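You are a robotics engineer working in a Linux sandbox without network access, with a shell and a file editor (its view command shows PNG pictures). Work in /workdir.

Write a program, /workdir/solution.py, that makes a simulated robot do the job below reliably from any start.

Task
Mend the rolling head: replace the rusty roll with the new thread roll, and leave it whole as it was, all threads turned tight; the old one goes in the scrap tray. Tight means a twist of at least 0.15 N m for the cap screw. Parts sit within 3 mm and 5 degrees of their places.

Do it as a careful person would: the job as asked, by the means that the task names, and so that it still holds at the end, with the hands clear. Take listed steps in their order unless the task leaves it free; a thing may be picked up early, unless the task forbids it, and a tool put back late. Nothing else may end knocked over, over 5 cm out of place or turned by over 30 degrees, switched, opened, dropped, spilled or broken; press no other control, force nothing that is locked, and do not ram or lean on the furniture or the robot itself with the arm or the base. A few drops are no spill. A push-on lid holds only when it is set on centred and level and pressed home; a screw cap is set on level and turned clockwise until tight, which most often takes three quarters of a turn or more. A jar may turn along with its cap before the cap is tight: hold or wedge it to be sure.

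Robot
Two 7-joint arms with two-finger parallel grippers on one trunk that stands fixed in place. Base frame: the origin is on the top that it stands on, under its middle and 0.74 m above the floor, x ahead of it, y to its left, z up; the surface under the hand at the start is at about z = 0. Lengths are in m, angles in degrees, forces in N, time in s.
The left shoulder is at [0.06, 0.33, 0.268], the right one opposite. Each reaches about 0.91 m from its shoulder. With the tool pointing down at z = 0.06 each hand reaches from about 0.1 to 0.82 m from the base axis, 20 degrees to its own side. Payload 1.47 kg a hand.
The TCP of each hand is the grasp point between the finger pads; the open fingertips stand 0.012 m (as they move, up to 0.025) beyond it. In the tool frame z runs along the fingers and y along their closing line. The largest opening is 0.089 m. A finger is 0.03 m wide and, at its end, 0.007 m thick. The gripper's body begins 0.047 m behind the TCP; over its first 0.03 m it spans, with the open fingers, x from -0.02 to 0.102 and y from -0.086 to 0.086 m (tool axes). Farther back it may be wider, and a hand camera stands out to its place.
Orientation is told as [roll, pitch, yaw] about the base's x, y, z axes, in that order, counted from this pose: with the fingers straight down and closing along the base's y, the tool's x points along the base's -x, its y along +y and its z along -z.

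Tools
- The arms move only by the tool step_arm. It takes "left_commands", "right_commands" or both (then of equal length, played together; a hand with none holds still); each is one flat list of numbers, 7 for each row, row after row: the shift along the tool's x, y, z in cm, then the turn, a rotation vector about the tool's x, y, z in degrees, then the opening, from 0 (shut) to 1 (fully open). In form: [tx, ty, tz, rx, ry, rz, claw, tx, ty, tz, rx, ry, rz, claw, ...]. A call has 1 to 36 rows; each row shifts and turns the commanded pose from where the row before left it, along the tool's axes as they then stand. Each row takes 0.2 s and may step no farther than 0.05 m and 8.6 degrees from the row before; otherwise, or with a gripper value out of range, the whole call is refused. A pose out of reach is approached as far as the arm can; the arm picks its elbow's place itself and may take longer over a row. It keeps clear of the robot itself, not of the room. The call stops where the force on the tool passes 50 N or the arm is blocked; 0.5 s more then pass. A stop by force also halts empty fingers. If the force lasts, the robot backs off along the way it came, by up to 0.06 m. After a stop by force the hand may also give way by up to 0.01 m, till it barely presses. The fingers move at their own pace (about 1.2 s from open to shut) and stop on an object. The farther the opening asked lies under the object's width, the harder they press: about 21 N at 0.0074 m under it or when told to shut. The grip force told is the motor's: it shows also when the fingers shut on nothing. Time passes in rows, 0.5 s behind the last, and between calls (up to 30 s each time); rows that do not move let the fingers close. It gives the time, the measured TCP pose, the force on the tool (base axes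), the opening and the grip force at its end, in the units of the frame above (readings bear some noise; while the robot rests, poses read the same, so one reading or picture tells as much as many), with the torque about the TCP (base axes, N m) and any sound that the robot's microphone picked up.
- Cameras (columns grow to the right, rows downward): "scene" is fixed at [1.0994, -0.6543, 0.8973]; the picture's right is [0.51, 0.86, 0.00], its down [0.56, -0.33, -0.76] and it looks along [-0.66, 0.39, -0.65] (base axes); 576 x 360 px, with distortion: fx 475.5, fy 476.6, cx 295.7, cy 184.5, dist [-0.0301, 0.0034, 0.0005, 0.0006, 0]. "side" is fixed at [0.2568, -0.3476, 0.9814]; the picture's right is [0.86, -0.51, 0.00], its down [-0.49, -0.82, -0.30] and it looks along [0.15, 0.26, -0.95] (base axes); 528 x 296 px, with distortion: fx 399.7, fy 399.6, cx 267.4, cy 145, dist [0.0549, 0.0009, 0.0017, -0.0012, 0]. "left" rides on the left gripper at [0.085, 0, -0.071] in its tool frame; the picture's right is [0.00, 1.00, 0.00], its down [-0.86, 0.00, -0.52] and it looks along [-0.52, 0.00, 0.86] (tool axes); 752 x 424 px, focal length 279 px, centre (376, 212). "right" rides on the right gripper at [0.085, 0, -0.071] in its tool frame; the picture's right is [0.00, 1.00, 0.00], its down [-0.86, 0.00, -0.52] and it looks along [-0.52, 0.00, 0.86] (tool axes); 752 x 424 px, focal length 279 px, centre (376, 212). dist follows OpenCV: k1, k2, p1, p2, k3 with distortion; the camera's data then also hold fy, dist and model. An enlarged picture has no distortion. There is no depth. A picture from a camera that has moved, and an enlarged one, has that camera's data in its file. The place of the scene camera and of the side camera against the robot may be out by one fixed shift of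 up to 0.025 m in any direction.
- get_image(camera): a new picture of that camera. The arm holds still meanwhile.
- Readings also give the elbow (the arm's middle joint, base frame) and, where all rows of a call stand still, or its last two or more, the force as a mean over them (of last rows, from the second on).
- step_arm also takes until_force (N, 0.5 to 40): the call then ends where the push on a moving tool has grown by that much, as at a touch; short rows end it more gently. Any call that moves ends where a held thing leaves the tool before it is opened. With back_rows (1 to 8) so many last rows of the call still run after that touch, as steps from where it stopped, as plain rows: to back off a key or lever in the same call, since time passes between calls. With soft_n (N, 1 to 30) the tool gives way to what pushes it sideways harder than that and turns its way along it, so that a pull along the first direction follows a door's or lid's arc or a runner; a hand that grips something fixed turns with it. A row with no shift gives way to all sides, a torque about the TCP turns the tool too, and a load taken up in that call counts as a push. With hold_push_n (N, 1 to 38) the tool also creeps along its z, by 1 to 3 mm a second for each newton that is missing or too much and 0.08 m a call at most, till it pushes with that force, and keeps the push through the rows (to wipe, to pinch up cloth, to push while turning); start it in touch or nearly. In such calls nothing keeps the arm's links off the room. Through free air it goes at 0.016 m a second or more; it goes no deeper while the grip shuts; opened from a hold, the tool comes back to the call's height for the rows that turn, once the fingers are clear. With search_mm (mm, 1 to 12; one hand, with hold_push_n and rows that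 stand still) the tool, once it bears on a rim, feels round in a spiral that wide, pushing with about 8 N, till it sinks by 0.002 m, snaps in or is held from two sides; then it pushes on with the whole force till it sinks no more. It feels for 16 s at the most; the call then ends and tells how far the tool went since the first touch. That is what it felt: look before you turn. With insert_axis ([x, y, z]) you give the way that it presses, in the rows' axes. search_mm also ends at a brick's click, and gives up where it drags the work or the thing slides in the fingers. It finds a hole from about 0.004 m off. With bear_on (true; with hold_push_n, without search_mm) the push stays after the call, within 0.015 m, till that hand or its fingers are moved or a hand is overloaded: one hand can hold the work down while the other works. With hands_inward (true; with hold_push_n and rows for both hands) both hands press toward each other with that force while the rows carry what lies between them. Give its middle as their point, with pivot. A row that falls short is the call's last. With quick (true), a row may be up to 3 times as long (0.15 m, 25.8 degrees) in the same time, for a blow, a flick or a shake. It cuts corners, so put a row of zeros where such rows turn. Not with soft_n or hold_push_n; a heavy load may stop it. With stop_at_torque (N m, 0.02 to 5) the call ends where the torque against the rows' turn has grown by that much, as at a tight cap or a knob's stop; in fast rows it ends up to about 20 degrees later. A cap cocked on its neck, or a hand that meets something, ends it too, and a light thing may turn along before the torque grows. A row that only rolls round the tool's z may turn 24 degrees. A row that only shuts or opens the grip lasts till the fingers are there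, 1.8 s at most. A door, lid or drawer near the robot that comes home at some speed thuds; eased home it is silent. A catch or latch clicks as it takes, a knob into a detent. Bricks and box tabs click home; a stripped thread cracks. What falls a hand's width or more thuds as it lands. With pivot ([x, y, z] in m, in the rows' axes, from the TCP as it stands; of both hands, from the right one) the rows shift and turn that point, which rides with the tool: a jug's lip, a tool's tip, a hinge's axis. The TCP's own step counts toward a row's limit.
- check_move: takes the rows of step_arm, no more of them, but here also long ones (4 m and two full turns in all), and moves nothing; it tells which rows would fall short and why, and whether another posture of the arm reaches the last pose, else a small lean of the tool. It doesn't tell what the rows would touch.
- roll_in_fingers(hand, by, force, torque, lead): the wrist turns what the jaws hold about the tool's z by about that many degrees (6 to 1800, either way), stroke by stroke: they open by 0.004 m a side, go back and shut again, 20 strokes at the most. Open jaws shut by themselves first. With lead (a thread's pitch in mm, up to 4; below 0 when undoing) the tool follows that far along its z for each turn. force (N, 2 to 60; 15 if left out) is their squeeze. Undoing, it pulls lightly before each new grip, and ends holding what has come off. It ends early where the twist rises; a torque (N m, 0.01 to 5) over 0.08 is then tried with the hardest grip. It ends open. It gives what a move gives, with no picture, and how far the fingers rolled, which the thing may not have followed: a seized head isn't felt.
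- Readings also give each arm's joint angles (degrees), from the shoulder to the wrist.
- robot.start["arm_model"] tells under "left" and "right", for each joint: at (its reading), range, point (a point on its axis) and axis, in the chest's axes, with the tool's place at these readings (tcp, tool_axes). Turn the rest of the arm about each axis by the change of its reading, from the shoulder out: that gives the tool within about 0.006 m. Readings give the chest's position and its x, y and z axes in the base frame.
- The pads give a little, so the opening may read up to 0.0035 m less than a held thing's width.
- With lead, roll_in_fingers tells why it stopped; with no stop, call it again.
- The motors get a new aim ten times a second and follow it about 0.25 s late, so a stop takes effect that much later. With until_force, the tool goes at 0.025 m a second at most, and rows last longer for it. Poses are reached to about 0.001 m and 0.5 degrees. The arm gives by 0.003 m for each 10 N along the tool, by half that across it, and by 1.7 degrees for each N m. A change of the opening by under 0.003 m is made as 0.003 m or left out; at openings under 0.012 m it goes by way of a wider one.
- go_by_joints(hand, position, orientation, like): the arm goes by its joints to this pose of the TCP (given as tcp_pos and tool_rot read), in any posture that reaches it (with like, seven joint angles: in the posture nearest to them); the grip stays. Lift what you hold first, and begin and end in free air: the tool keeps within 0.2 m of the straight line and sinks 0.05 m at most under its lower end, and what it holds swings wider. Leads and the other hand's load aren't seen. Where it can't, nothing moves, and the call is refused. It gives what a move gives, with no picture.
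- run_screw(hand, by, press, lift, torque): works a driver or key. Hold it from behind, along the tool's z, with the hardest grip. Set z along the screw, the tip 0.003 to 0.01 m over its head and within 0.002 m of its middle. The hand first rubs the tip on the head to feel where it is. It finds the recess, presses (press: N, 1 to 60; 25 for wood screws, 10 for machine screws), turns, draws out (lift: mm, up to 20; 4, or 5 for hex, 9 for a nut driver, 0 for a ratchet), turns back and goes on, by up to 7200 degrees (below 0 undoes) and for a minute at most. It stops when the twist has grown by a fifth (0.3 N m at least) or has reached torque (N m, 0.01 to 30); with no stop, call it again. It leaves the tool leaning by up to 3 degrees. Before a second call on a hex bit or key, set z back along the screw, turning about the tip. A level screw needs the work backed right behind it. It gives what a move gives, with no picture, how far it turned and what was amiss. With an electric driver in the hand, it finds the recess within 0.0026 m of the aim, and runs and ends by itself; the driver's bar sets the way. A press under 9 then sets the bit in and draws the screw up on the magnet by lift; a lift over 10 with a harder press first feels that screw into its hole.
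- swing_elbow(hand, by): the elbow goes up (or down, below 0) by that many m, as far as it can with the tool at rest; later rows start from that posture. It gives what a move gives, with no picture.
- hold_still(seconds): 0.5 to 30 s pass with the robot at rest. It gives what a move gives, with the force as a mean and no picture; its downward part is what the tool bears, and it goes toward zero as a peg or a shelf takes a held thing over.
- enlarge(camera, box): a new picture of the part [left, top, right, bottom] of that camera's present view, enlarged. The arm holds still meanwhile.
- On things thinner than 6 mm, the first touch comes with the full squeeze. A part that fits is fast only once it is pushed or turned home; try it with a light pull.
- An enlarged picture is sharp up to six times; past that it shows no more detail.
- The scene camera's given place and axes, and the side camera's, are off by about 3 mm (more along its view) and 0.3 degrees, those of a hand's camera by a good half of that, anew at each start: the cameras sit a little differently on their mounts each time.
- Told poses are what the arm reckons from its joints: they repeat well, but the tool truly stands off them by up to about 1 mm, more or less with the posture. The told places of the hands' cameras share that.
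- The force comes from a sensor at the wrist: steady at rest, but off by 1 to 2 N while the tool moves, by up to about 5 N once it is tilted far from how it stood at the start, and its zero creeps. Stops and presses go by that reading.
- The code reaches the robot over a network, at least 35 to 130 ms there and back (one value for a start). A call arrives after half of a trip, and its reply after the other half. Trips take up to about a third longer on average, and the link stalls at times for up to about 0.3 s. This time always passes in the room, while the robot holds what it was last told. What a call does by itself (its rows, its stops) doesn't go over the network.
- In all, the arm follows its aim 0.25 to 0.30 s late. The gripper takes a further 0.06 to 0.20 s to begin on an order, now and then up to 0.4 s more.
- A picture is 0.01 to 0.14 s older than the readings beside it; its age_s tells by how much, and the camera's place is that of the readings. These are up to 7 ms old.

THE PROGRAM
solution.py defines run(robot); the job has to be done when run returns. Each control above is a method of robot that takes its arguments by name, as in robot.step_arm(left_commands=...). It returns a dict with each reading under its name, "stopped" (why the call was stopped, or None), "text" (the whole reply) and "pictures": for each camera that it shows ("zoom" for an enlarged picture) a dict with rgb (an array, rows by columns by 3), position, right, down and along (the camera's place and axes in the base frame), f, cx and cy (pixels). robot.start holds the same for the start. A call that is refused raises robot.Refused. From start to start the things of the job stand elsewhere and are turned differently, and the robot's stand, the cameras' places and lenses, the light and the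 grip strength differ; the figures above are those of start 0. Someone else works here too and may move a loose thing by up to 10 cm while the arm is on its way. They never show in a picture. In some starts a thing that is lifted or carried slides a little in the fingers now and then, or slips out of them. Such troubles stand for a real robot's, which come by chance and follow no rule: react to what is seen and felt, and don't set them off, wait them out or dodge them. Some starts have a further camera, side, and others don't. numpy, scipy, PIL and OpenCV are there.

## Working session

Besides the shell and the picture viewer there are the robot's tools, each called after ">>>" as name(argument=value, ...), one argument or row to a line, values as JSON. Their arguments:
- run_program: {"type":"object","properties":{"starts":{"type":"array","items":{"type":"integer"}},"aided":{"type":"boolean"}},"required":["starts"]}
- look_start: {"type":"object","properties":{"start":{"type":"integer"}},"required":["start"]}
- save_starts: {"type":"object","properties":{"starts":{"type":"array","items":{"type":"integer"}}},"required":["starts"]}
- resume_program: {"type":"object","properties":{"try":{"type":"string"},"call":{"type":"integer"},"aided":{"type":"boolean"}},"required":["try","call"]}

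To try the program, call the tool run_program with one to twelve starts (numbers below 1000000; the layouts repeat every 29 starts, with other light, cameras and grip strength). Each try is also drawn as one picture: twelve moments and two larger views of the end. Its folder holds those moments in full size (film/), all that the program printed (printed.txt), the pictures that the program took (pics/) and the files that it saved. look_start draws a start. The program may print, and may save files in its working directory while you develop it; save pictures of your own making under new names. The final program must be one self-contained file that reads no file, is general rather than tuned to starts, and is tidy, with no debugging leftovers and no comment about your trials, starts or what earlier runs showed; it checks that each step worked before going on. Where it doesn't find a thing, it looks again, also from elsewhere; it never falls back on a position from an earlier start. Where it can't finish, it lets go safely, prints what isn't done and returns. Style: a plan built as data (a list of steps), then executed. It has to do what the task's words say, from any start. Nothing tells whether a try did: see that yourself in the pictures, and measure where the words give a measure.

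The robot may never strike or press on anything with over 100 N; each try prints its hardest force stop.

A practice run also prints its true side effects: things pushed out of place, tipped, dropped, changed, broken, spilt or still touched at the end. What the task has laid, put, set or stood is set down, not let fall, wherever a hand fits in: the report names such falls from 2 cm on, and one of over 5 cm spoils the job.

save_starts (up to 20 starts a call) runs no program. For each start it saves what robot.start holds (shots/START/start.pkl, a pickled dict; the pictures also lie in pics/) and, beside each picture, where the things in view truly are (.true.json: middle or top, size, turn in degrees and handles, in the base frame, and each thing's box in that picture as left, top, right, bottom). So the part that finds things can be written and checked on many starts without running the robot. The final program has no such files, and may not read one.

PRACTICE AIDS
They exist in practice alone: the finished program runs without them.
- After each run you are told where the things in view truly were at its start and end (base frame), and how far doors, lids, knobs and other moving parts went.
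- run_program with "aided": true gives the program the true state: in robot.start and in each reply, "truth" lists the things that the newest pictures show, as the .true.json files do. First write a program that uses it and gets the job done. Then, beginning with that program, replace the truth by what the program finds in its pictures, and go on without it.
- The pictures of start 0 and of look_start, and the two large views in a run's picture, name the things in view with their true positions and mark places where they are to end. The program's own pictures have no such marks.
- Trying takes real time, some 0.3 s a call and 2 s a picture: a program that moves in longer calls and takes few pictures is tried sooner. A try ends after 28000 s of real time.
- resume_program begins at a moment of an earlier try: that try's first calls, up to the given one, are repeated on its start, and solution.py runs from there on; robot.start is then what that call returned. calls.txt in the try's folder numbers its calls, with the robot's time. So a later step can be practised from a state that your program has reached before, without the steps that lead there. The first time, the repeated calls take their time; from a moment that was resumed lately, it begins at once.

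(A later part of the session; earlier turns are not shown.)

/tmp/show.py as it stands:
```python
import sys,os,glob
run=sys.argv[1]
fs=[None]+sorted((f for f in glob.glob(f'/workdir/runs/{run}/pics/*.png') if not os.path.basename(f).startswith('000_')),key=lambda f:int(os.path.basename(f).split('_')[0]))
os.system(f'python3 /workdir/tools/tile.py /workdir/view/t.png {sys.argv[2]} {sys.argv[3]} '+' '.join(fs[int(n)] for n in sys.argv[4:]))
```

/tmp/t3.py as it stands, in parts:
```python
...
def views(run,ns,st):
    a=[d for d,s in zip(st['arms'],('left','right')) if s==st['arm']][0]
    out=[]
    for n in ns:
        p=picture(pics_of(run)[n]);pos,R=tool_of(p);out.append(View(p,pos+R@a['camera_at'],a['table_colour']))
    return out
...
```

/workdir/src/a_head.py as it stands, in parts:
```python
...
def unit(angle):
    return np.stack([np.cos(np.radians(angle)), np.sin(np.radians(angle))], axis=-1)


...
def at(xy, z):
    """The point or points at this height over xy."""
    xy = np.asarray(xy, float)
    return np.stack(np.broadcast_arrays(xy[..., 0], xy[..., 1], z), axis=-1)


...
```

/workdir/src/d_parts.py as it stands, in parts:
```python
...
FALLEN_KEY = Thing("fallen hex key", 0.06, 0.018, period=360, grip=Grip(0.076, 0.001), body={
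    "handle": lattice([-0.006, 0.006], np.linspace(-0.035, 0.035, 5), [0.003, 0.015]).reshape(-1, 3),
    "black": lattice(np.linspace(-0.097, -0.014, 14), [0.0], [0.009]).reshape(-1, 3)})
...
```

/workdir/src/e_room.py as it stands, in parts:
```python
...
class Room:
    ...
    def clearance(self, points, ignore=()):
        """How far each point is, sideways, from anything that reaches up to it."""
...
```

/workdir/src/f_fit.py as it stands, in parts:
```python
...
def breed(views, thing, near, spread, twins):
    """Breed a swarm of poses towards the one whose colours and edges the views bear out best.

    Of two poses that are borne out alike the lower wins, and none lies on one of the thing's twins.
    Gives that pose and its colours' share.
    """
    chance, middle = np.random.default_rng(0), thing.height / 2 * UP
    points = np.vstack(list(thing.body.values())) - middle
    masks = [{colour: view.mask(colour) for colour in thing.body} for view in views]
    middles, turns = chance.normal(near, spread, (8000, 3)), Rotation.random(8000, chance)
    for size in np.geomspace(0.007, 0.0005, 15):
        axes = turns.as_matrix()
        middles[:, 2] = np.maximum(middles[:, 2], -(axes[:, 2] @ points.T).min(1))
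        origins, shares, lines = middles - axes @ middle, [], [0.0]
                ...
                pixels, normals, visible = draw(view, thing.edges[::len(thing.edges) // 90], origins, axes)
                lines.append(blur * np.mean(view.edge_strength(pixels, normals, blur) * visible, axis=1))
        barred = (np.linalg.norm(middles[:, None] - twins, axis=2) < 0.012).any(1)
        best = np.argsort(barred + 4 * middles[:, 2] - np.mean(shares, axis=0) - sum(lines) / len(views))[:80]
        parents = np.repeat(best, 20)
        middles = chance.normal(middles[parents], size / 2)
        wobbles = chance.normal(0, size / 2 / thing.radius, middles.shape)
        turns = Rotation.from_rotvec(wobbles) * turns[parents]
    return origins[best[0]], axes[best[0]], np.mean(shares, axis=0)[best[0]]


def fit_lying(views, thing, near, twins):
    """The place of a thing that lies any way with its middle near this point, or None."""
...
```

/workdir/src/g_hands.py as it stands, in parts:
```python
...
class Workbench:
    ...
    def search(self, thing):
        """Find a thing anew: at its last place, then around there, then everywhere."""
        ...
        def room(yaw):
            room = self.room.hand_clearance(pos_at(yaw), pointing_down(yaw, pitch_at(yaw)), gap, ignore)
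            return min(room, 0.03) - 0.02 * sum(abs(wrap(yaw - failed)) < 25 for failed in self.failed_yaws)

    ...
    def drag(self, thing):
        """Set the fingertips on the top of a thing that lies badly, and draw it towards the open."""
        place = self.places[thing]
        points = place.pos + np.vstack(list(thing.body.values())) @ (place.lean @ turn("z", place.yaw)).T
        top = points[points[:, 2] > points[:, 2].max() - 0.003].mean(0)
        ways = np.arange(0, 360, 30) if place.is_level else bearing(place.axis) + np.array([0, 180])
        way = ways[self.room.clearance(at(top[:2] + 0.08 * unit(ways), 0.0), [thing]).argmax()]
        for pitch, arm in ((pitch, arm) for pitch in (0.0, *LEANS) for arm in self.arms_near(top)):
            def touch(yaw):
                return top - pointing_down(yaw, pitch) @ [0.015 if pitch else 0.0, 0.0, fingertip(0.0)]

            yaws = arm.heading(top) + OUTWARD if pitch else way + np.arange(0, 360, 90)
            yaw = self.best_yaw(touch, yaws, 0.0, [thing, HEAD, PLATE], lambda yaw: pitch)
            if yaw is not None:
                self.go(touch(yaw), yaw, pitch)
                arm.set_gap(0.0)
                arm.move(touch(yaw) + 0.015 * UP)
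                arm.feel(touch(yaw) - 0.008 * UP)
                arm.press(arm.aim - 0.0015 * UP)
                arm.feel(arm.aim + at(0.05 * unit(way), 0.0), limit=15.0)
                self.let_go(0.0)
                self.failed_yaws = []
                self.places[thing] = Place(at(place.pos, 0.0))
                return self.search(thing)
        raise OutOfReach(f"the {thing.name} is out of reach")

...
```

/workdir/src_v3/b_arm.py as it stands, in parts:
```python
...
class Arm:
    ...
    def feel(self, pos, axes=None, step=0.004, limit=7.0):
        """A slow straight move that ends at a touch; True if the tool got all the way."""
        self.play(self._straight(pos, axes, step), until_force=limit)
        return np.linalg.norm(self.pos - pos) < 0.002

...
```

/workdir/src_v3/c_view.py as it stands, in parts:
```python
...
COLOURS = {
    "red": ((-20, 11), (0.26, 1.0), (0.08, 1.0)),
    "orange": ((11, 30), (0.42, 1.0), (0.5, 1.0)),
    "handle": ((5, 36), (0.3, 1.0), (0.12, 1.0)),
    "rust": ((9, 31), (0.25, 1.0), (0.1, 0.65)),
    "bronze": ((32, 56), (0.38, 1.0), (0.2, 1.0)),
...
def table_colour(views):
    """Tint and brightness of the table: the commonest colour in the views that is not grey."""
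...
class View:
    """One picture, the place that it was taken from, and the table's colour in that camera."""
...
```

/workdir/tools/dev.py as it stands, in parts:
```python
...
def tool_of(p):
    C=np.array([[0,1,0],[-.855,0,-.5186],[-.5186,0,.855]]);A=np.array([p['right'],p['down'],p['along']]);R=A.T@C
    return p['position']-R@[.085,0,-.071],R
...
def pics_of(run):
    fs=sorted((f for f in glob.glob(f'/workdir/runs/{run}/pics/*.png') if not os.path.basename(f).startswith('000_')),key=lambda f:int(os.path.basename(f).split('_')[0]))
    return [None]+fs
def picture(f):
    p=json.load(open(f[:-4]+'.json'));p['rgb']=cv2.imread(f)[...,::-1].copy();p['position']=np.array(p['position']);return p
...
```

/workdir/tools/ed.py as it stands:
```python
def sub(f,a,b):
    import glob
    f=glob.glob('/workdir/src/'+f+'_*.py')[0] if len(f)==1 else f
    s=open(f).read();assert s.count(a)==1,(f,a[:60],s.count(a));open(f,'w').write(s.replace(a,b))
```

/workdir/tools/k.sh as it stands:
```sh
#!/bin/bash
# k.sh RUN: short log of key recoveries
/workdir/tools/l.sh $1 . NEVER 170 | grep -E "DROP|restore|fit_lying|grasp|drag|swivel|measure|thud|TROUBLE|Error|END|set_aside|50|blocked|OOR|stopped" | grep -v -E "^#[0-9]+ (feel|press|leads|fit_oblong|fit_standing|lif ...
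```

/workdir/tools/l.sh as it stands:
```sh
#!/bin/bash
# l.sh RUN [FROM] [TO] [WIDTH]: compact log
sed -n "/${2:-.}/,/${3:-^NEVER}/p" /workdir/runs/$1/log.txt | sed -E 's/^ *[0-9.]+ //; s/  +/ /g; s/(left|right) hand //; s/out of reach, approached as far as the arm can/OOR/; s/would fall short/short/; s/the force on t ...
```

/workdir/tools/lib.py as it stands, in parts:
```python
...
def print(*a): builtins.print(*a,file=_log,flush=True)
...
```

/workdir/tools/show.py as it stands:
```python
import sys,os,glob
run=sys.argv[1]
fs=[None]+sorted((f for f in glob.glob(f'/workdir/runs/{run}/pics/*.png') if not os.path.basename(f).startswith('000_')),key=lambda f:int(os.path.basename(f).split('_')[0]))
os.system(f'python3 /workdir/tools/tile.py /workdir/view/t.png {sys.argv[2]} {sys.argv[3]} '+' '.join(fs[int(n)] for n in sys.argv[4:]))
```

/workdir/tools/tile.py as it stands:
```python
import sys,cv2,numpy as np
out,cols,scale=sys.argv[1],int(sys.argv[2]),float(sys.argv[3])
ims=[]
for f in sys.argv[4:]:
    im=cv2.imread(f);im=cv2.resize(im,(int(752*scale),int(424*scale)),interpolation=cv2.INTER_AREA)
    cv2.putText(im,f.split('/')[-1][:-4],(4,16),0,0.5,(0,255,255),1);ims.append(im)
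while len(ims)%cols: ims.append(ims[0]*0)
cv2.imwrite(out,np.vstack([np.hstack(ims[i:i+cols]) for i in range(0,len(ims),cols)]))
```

```bash
cd /workdir && tools/k.sh 048_start1001 | head -90
```

```text
#422 DROP 0.3 0 100
#437 heard: thud
#438 heard: thud
#441 > restore_key 
#460 fit_lying P([120.0 83.4 0.0],-30.4) q0.93 true [84.0 104.0 0.0] tilt 90 yaw -120.0
#466 grasp FK,-30.37,0,0.0889 -> True 
#467 > swivel_key 
#483 measure -> True FK [3.1 -0.0 8.6 -2.6 0.0] q0.93 err [0.8 0.4 -1.2] tilt 2
#486 measure -> True FK [2.8 -0.0 8.8 -2.4 0.0] q0.93 err [0.9 0.4 -1.2] tilt 2
#509 > holster (44.9)
#513 measure -> True hex key [0.2 0.0 -4.1 -0.2 0.0] q0.65 err [0.4 -0.7 -0.2] tilt 0
#519 stopped in row 17 (left hand): touch
#525 DROP 0.6 0.03 200
#539 heard: thud
#543 > restore_key 
#561 fit_lying P([242.2 155.1 34.9],122.1,lean88>-148) q0.83 true [237.0 107.0 0.0] tilt 90 yaw 92.0
#561 > drag FK
#566 stopped in row 5 (left hand): touch
#568 heard: thud
#591 fit_lying P([185.8 132.3 0.0],110.3) q0.99 true [203.0 92.0 0.0] tilt 90 yaw 20.0
#602 grasp FK,110.3,0,0.0889 -> True 
#603 > swivel_key 
#617 measure -> True FK [6.8 -0.0 7.0 -4.5 0.0] q0.99 err [0.2 -0.1 -0.7] tilt 4
#620 measure -> True FK [6.7 -0.0 7.3 -4.4 0.0] q0.99 err [0.9 0.0 -0.7] tilt 4
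#632 DROP 1.0 0.02 250
#647 heard: thud
#648 heard: thud
#651 > restore_key 
#670 fit_lying None q0.44 
#677 fit_lying None q0.49 
#684 fit_lying P([490.5 212.2 4.8],-72.4,lean71>-73) q0.52 
#684 > drag FK
#709 fit_lying P([472.7 178.6 33.3],21.5,lean78>107) q0.52 
#709 > drag FK
#734 fit_lying None q0.51 
#741 fit_lying None q0.50 
#748 fit_lying P([490.9 211.0 4.6],-75.0,lean69>-74) q0.54 
#748 > drag FK
#773 fit_lying None q0.52 
#780 fit_lying None q0.48 
#787 fit_lying P([490.5 211.6 4.5],-72.3,lean68>-72) q0.55 
#787 > drag FK
#812 fit_lying None q0.46 
#819 fit_lying None q0.43 
#826 fit_lying P([491.1 211.1 4.5],-74.2,lean69>-74) q0.50 
#826 > drag FK
#851 fit_lying P([473.7 177.2 35.1],32.3,lean87>122) q0.53 
#863 grasp FK,212.3,-15.74,0.0889 -> False 
#873 fit_lying None q0.44 
#889 fit_lying P([475.1 172.4 33.1],26.9,lean77>112) q0.45 
#899 grasp FK,26.89,21.58,0.0889 -> False 
#909 fit_lying None q0.52 
#925 fit_lying P([476.0 169.3 35.2],26.9,lean88>116) q0.52 
#937 grasp FK,206.9,-15.04,0.0889 -> False 
#947 fit_lying None q0.52 
#963 fit_lying P([477.7 165.4 33.3],25.8,lean77>111) q0.53 
#963 > drag FK
#988 fit_lying P([478.2 165.1 35.2],28.0,lean88>118) q0.53 
#999 grasp FK,208,-15.16,0.0889 -> False 
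#1009 fit_lying None q0.44 
#1025 fit_lying P([479.1 163.6 33.7],16.2,lean81>102) q0.52 
#1036 grasp FK,16.24,22.37,0.0889 -> False 
#1046 fit_lying None q0.49 
#1058 ! detour [494.1 149.9 170.1] [494.0 150.0 170.0]
#1063 ! detour [494.0 150.0 170.0] [494.0 150.0 170.0]
#1068 fit_lying None q0.49 
#1083 fit_lying (_,_,_,_,_),FK,[486.0 134.0 25.0] -> None q0.45 
#1098 fit_lying (_,_,_,_,_),FK,[514.0 146.0 25.0] -> None q0.43 
#1105 fit_lying None q0.48 
#1135 fit_lying P([-63.0 -99.8 0.0],60.1) q0.60 true [-78.0 -135.0 0.0] tilt 90 yaw 149.0
#1148 grasp FK,60.15,0,0.0889 -> True 
#1149 > set_aside 
#1150 ! check_move short:  meet the robot's body; short by 0.012 m and 6.0 degrees; another posture of the arm reaches the last 
#1177 grasp FK,137.4,0,0.0889 -> True 
#1178 > swivel_key 
#1183 stopped in row 8 (left hand): the held thing left the tool
#1186 > restore_key 
#1205 OOR:  meet the other arm; short by 0.009 m and 7.0 degrees)
#1206 OOR:  meet the other arm; short by 0.004 m and 4.0 degrees)
#1208 OOR:  meet the other arm; short by 0.003 m and 3.0 degrees)
#1209 OOR:  meet the other arm; short by 0.008 m and 7.0 degrees)
#1210 fit_lying (_,_,_,_,_),FK,[292.0 -170.0 5.0] -> P([271.0 -191.8 0.0],137.7) q0.95 true [305.0 -221.0 0.0] tilt 90 yaw -132.0
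#1216 grasp FK,137.7,0,0.0889 -> True 
#1217 > swivel_key 
#1231 measure -> True FK [4.0 0.0 8.6 -6.6 0.0] q0.95 err [2.0 -0.1 -2.8] tilt 7
#1234 measure -> True FK [5.0 0.0 7.9 -6.8 0.0] q0.95 err [1.8 0.1 -2.0] tilt 7
#1261 measure -> True hex key [0.6 0.0 -5.1 -0.1 0.0] q0.65 err [0.2 0.1 0.0] tilt 0
#1273 DROP 0.0 0.01 160
#1287 heard: thud
#1291 > restore_key 
```

```bash
cd /workdir && tools/k.sh 048_start1001 | sed -n '91,$p' | cut -c1-130 | head -60; grep -n "q0.60" runs/048_start1001/log.txt | grep fit_lying | cut -c1-200; grep -E "#11[0-3][0-9] " runs/048_start1001/log.txt | grep -E "leads|examine" | cut -c1-200
```

```text
#1308 fit_lying P([197.1 109.2 7.9],-179.4,lean89>-179) q0.97 true [188.0 109.0 0.0] tilt 180 yaw 90.0
#1308 > drag FK
#1313 stopped in row 6 (left hand): touch
#1336 fit_lying P([197.6 108.8 8.7],-142.2,lean89>-179) q0.97 true [188.0 108.0 0.0] tilt 180 yaw 90.0
#1336 > drag FK
#1341 stopped in row 6 (left hand): touch
#1366 fit_lying P([197.3 108.7 8.0],-177.2,lean89>-179) q0.97 true [188.0 108.0 0.0] tilt 180 yaw 91.0
#1366 > drag FK
#1371 stopped in row 5 (left hand): touch
#1395 fit_lying P([180.1 108.6 8.9],78.2,lean90>-0) q0.96 true [188.0 108.0 0.0] tilt 180 yaw 91.0
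#1395 > drag FK
#1400 stopped in row 6 (left hand): touch
#1427 fit_lying P([196.7 107.5 9.8],179.3,lean89>179) q0.98 true [188.0 108.0 0.0] tilt 180 yaw 90.0
#1427 > drag FK
#1432 stopped in row 6 (left hand): touch
#1456 fit_lying P([196.6 108.6 8.6],149.5,lean89>179) q0.95 true [187.0 108.0 0.0] tilt 180 yaw 89.0
#1462 stopped in row 14 (left hand): touch
#1462 grasp FK,329.5,0,0.0889 -> False 
#1474 fit_lying P([196.6 108.1 8.1],173.0,lean89>179) q0.99 true [187.0 108.0 0.0] tilt 180 yaw 89.0
#1480 stopped in row 14 (left hand): touch
#1480 grasp FK,353,0,0.0889 -> False 
#1491 fit_lying P([196.6 108.0 8.3],179.3,lean89>179) q0.99 true [188.0 108.0 0.0] tilt 180 yaw 89.0
#1497 stopped in row 14 (left hand): touch
#1497 grasp FK,359.3,0,0.0889 -> False 
#1508 fit_lying P([196.5 107.8 7.7],-166.7,lean89>179) q0.99 
#1508 > drag FK
#1513 stopped in row 6 (left hand): touch
#1537 fit_lying P([196.5 108.5 8.2],169.8,lean89>179) q0.97 true [187.0 108.0 0.0] tilt 180 yaw 89.0
#1543 stopped in row 14 (left hand): touch
#1543 grasp FK,349.8,0,0.0889 -> False 
#1554 fit_lying P([196.6 108.1 7.8],174.3,lean89>178) q0.99 
#1560 stopped in row 14 (left hand): touch
#1560 grasp FK,354.3,0,0.0889 -> False 
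#1571 fit_lying P([196.5 107.6 8.8],165.1,lean89>178) q0.99 
#1582 stopped in row 14 (left hand): touch
#1582 grasp FK,345.1,0,0.0889 -> False 
#1593 fit_lying P([196.5 107.7 8.0],-161.6,lean89>178) q0.99 
#1593 > drag FK
#1598 stopped in row 5 (left hand): touch
#1621 fit_lying P([196.1 108.2 8.2],-165.8,lean89>178) q0.97 true [187.0 108.0 0.0] tilt 180 yaw 88.0
#1627 stopped in row 14 (left hand): touch
#1627 grasp FK,14.19,0,0.0889 -> False 
#1638 fit_lying P([196.2 108.1 8.6],176.4,lean89>178) q0.99 true [187.0 108.0 0.0] tilt 180 yaw 88.0
#1644 stopped in row 14 (left hand): touch
#1644 grasp FK,-3.64,0,0.0889 -> False 
#1655 fit_lying P([196.2 107.5 7.8],-157.6,lean89>177) q0.99 
#1665 stopped in row 14 (left hand): touch
#1665 grasp FK,22.37,0,0.0889 -> False 
#1676 fit_lying P([196.2 107.6 7.7],179.4,lean89>177) q0.99 
#1676 > drag FK
#1681 stopped in row 6 (left hand): touch
#1705 fit_lying P([197.0 107.7 8.2],106.5,lean90>176) q0.94 true [187.0 108.0 0.0] tilt 180 yaw 88.0
#1716 stopped in row 14 (left hand): touch
#1716 grasp FK,106.5,0,0.0889 -> False 
#1727 fit_lying P([196.3 107.0 7.6],-166.9,lean89>177) q0.99 true [187.0 107.0 0.0] tilt 180 yaw 88.0
#1733 stopped in row 13 (left hand): touch
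#1733 grasp FK,373.1,0,0.0889 -> False 
#1745 fit_lying P([196.5 106.8 7.0],-163.6,lean89>177) q0.99 true [187.0 107.0 0.0] tilt 180 yaw 88.0
#1755 stopped in row 14 (left hand): touch
#1755 grasp FK,376.4,0,0.0889 -> False 
285:2310.8 #1135       fit_lying (_,_,_),fallen_hex_key,[-34.0 -110.0 5.0] -> P([-63.0 -99.8 0.0],60.1) q0.60 pic190 true [-78.0 -135.0 0.0] tilt 90 yaw 149.0
2251.2 #1105      examine  -> False 
2289.4 #1126      leads fallen_hex_key -> ([-34.0 -110.0 5.0],[-82.0 -82.0 15.0],[-54.0 -88.0 35.0],[-18.0 -82.0 45.0]) 
2289.4 #1126      > examine fallen_hex_key,[-34.0 -110.0 5.0]
2310.8 #1135      examine  -> True 
```

```bash
cd /workdir && tools/l.sh 048_start1001 "#1308" "#1345" 170 | grep -E "feel|press|fit_lying"; python3 tools/show.py 048_start1001 3 0.66 188 189 190; python3 - <<'EOF'
import re
L=[l for l in open('/workdir/runs/048_start1001/log.txt') if '#1308' in l and 'fit_lying' in l]; print(L)
EOF
```

```text
#1308 fit_lying (_,_,_),fallen_hex_key,[188.0 84.0 5.0] -> P([197.1 109.2 7.9],-179.4,lean89>-179) q0.97 pic219 true [188.0 109.0 0.0] tilt 180 yaw 90.0
#1313 feel [190.3 109.1 121.7] miss [0.4 -0.0 10.5] dF [-0.3 0.3 -0.1] gap 0.0 elb -0.04
#1314 press [190.7 109.1 130.7] miss [0.2 -0.2 1.5] dF [ 0.2 -0.1 1.8] dM [-0.02 0.01 -0.01]
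#1315 feel [140.7 108.4 130.7] miss [0.7 -0.3 -0.0] dF [-0.2 0.3 -0.1] gap 0.0 elb -0.06
#1336 fit_lying (_,_,_),fallen_hex_key,[188.0 80.0 5.0] -> P([197.6 108.8 8.7],-142.2,lean89>-179) q0.97 pic226 true [188.0 108.0 0.0] tilt 180 yaw 90.0
#1341 feel [189.9 109.7 122.5] miss [0.5 0.1 9.8] dF [0.7 0.7 0.5] gap 0.0 elb -0.03
#1342 press [190.3 109.7 130.7] miss [0.2 0.1 1.6] dF [0.1 1.5 2.4] dM [-0.05 0.08 0.01]
#1343 feel [140.3 109.2 130.7] miss [0.3 0.3 -0.6] dF [ 0.4 0.9 -0.2] gap 0.0 elb -0.05
['2568.3 #1308      fit_lying (_,_,_),fallen_hex_key,[188.0 84.0 5.0] -> P([197.1 109.2 7.9],-179.4,lean89>-179) q0.97 pic219 true [188.0 109.0 0.0] tilt 180 yaw 90.0\n']
```

View /workdir/view/t.png

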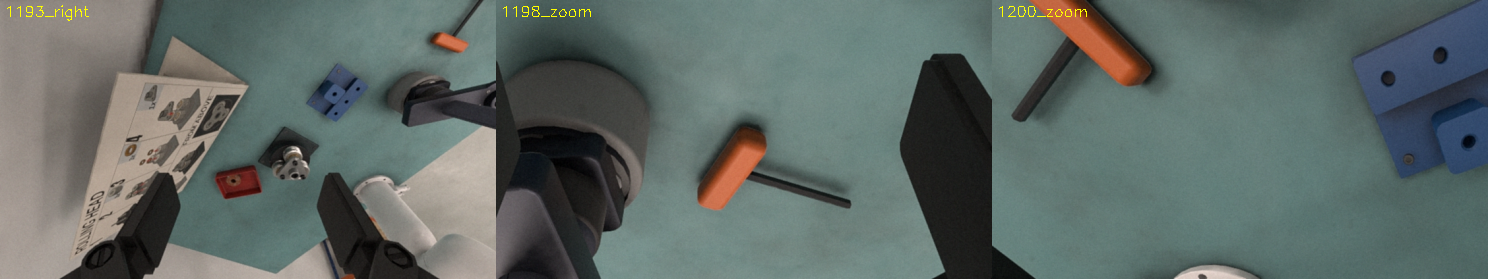

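```bash
cd /workdir && cat > /tmp/e.py <<'EOF'
exec(open('tools/ed.py').read())
sub('f', '''    Gives that pose and its colours' share.
''', '''    Gives that pose and the share of the colour that is borne out the least.
''')
sub('f', '''    return origins[best[0]], axes[best[0]], np.mean(shares, axis=0)[best[0]]
''', '''    shares = np.reshape(shares, (len(views), len(thing.body), -1))[..., best[0]]
    return origins[best[0]], axes[best[0]], shares.mean(0).min()
''')
sub('g', '''        way = ways[self.room.clearance(at(top[:2] + 0.08 * unit(ways), 0.0), [thing]).argmax()]
''', '''        way = ways[self.room.clearance(at(top[:2] + 0.08 * unit(ways), 0.0), [thing]).argmax()]
        if top[2] > place.pos[2] + 0.045:       # a shaft that stands up is pushed over from behind
            top = top - at(0.022 * unit(way), 0.012)
''')
sub('g', "arm.feel(arm.aim + at(0.05 * unit(way), 0.0), limit=15.0)", "arm.feel(arm.aim + at(0.06 * unit(way), 0.0), limit=15.0)")
EOF
python3 /tmp/e.py; cat > /tmp/t.py <<'EOF'
exec(open('/workdir/tools/dev.py').read())
import pickle,zlib,base64
st=pickle.loads(zlib.decompress(base64.b64decode(open('/workdir/runs/046_start1001/state_422.txt').read())))
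run='048_start1001'; fs=pics_of(run)
_b=breed; out=[]
def breed(*a):
    r=_b(*a); out.append(r[2]); return r
n=0
for l in open(f'/workdir/runs/{run}/log.txt'):
    m=re.search(r'#(\d+) +fit_lying (\S*),fallen_hex_key,\[(.*?)\] -> (.*?) q(\S+) pic(\d+)',l)
    if not m or int(m[1])>1310: continue
    k=max(3,m[2].count('_')); pic=int(m[6])+1; views=[]
    if 'zoom' not in fs[pic]: pic-=1
    for f in fs[pic-k+1:pic+1]:
        if 'zoom' not in f: continue
        p=picture(f); pos,R=tool_of(p); a=st['arms'][0 if int(m[1])<1120 or int(m[1])>1140 else 1]
        views.append(View(p,pos+R@a['camera_at'],a['table_colour']))
    out.clear(); r=fit_lying(views,FALLEN_KEY,np.array(m[3].split(),float)*1e-3,np.zeros((1,3)))
    print(m[1],len(views),'old',m[5],m[4][:28],'new',np.round(out,2))
EOF
python3 /tmp/t.py
```

```text
460 3 old 0.93 P([120.0 83.4 0.0],-30.4) new [0.86 0.85 0.86]
561 3 old 0.83 P([242.2 155.1 34.9],122.1,l new [0.71 0.71 0.71]
591 3 old 0.99 P([185.8 132.3 0.0],110.3) new [0.99]
670 3 old 0.44 None new [0.23 0.21 0.39]
677 3 old 0.49 None new [0.41 0.4  0.44]
684 3 old 0.52 P([490.5 212.2 4.8],-72.4,le new [0.49 0.5  0.5 ]
709 3 old 0.52 P([472.7 178.6 33.3],21.5,le new [0.19 0.27 0.27]
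734 3 old 0.51 None new [0.23 0.24 0.24]
741 3 old 0.50 None new [0.43 0.39 0.45]
748 3 old 0.54 P([490.9 211.0 4.6],-75.0,le new [0.52 0.53 0.53]
773 3 old 0.52 None new [0.27 0.27 0.27]
780 3 old 0.48 None new [0.38 0.28 0.28]
787 3 old 0.55 P([490.5 211.6 4.5],-72.3,le new [0.54 0.54 0.54]
812 3 old 0.46 None new [0.22 0.23 0.23]
819 3 old 0.43 None new [0.37 0.4  0.26]
826 3 old 0.50 P([491.1 211.1 4.5],-74.2,le new [0.53 0.53 0.53]
851 3 old 0.53 P([473.7 177.2 35.1],32.3,le new [0.16 0.26 0.26]
873 3 old 0.44 None new [0.39 0.31 0.4 ]
889 3 old 0.45 P([475.1 172.4 33.1],26.9,le new [0.27 0.29 0.29]
909 3 old 0.52 None new [0.44 0.44 0.4 ]
925 3 old 0.52 P([476.0 169.3 35.2],26.9,le new [0.26 0.26 0.26]
947 3 old 0.52 None new [0.37 0.37 0.28]
963 3 old 0.53 P([477.7 165.4 33.3],25.8,le new [0.28 0.27 0.27]
988 3 old 0.53 P([478.2 165.1 35.2],28.0,le new [0.27 0.28 0.28]
1009 3 old 0.44 None new [0.37 0.36 0.39]
1025 3 old 0.52 P([479.1 163.6 33.7],16.2,le new [0.24 0.26 0.27]
1046 3 old 0.49 None new [0.45 0.45 0.47]
1068 3 old 0.49 None new [0.43 0.44 0.47]
1083 5 old 0.45 None new [0.38 0.42 0.41]
1098 5 old 0.43 None new [0.32 0.32 0.32]
1105 3 old 0.48 None new [0.43 0.44 0.45]
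1135 3 old 0.60 P([-63.0 -99.8 0.0],60.1) new [0.56 0.56 0.56]
1210 5 old 0.95 P([271.0 -191.8 0.0],137.7) new [0.9 0.9 0.9]
1308 3 old 0.97 P([197.1 109.2 7.9],-179.4,l new [0.97]
```

```bash
cd /workdir && cat > /tmp/t2.py <<'EOF'
exec(open('/workdir/tools/dev.py').read())
def hsv(p):
    h=cv2.cvtColor(cv2.GaussianBlur(p['rgb'].astype(np.float32)/255,(0,0),0.7),cv2.COLOR_RGB2HSV); h[...,0]=(h[...,0]+30)%360-30; return h
K,T=[],[]
for d in sorted(glob.glob('/workdir/runs/0[34]*_start*')):
    run=os.path.basename(d)
    if not os.path.exists(d+'/log.txt') or int(run[:3]) not in (33,36,37,38,39,40,42): continue
    fs=pics_of(run); L=open(d+'/log.txt').read()
    m=re.search(r'measure  -> True hex key .*?pic(\d+)',L); t=re.search(r'rusty_roll.* -> P.* pic(\d+) true \[\S+ \S+ 4.0\]',L)
    if not(m and t): continue
    h=hsv(picture(fs[int(m[1])]))[:,360:392]; k=h[(h[...,0]>-10)&(h[...,0]<40)&(h[...,1]>0.3)&(h[...,2]>0.12)]
    h=hsv(picture(fs[int(t[1])])); r=h[(h[...,0]>-20)&(h[...,0]<13)&(h[...,1]>0.3)&(h[...,2]>0.12)]
    if len(k)>500 and len(r)>500: K.append(np.percentile(k[:,0],[2,50,98])); T.append(np.percentile(r[:,0],[50,90]))
K,T=np.array(K),np.array(T); print(len(K)); print('key min',K.min(0),'max',K.max(0)); print('tray min',T.min(0),'max',T.max(0))
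EOF
python3 /tmp/t2.py
```

```text
19
key min [ 1.16740345 18.4157486  21.96435638] max [19.51541916 21.40222931 23.82451981]
tray min [-0.98826599  1.83676834] max [4.36703873 5.46887321]
```

```bash
cd /workdir && grep -l "fit_lying.*fallen_hex_key" runs/*/log.txt | tr '\n' ' '; cat > /tmp/t.py <<'EOF'
exec(open('/workdir/tools/dev.py').read())
from multiprocessing import Pool
cv2.setNumThreads(1)
_b=breed; out=[]
def breed(*a):
    r=_b(*a); out.append(r[2]); return r
jobs=[]
for lf in sorted(glob.glob('/workdir/runs/0[34]*/log.txt')):
  run=lf.split('/')[-2]; n=0
  for l in open(lf):
    m=re.search(r'#(\d+) +fit_lying (\S*),fallen_hex_key,\[(.*?)\] -> (.*?) q(\S+) pic(\d+)',l)
    if not m or (run.startswith('048') and int(m[1]) not in (460,561,684,709,748,787,826,1068,1135,1210,1308)): continue
    n+=1
    if n<4 or run.startswith('048'): jobs.append((run,m.groups()))
body=dict(FALLEN_KEY.body)
def one(j):
    run,m=j; m=(0,*m); fs=pics_of(run)
    k=max(3,m[2].count('_')); pic=min(int(m[6])+1,len(fs)-1); views=[]
    if 'zoom' not in fs[pic]: pic-=1
    wide=[View(picture(f),0,None) for f in fs[1:] if 'zoom' not in f][:4]
    if not wide: return ''
    tc=table_colour(wide)
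    for f in fs[pic-k+1:pic+1]:
        if 'zoom' not in f: continue
        p=picture(f); views.append(View(p,p['position'],tc))
    s='%s #%s n%d old %s %s'%(run,m[1],len(views),m[5],m[4][:22])
    for name,rng in (('h',((5,36),(0.3,1),(0.12,1))),('o',COLOURS['orange']),('m',((11,30),(0.5,1),(0.35,1)))):
        COLOURS['handle']=rng; out.clear(); fit_lying(views,FALLEN_KEY,np.array(m[3].split(),float)*1e-3,np.zeros((1,3))); s+=' %s %.2f'%(name,max(out))
    return s
with Pool(os.cpu_count()) as p: print('\n'.join(p.map(one,jobs)))
EOF
python3 /tmp/t.py
```

```text
runs/032_start88/log.txt runs/033_start88/log.txt runs/034_start88/log.txt runs/035_start89/log.txt runs/041_start207/log.txt runs/047_start1001/log.txt runs/048_start1001/log.txt 032_start88 #413 n4 old 0.99 P([460.5 -355.9 0.8],- h 0.96 o 0.96 m 0.96
032_start88 #436 n3 old 0.99 P([418.4 -401.6 0.7],- h 1.00 o 0.99 m 1.00
032_start88 #459 n3 old 0.99 P([419.0 -403.5 0.5],- h 1.00 o 0.99 m 1.00
033_start88 #413 n4 old 0.71 P([622.3 -218.4 35.3], h 0.91 o 0.90 m 0.90
034_start88 #418 n3 old 0.91 P([340.4 -343.7 6.8],- h 0.87 o 0.79 m 0.88
034_start88 #444 n3 old 0.95 P([350.7 -357.0 0.0],1 h 0.92 o 0.92 m 0.90
034_start88 #469 n3 old 0.94 P([442.6 -424.6 0.0],1 h 0.93 o 0.93 m 0.93
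035_start89 #552 n3 old 0.97 P([167.8 132.3 0.0],76 h 0.98 o 0.90 m 0.94
035_start89 #585 n5 old 0.97 P([315.0 -170.6 0.0],8 h 0.98 o 0.85 m 0.94
041_start207 #422 n3 old 0.98 P([122.5 -251.0 0.0],1 h 0.95 o 0.90 m 0.95
047_start1001 #459 n3 old 0.95 P([214.5 -16.7 13.0],- h 0.92 o 0.81 m 0.93
047_start1001 #515 n3 old 0.98 P([171.4 -64.3 47.3],- h 0.92 o 0.76 m 0.83
047_start1001 #535 n3 old 0.95 P([171.0 -61.2 52.5],- h 0.91 o 0.55 m 0.76
048_start1001 #460 n3 old 0.93 P([120.0 83.4 0.0],-30 h 0.86 o 0.83 m 0.85
048_start1001 #561 n3 old 0.83 P([242.2 155.1 34.9],1 h 0.76 o 0.48 m 0.68
048_start1001 #684 n3 old 0.52 P([490.5 212.2 4.8],-7 h 0.50 o 0.00 m 0.26
048_start1001 #709 n3 old 0.52 P([472.7 178.6 33.3],2 h 0.41 o 0.00 m 0.24
048_start1001 #748 n3 old 0.54 P([490.9 211.0 4.6],-7 h 0.54 o 0.00 m 0.22
048_start1001 #787 n3 old 0.55 P([490.5 211.6 4.5],-7 h 0.54 o 0.00 m 0.28
048_start1001 #826 n3 old 0.50 P([491.1 211.1 4.5],-7 h 0.53 o 0.00 m 0.27
048_start1001 #1068 n3 old 0.49 None h 0.50 o 0.00 m 0.25
048_start1001 #1135 n3 old 0.60 P([-63.0 -99.8 0.0],60 h 0.57 o 0.44 m 0.50
048_start1001 #1210 n5 old 0.95 P([271.0 -191.8 0.0],1 h 0.87 o 0.88 m 0.87
048_start1001 #1308 n3 old 0.97 P([197.1 109.2 7.9],-1 h 0.93 o 0.62 m 0.80
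```

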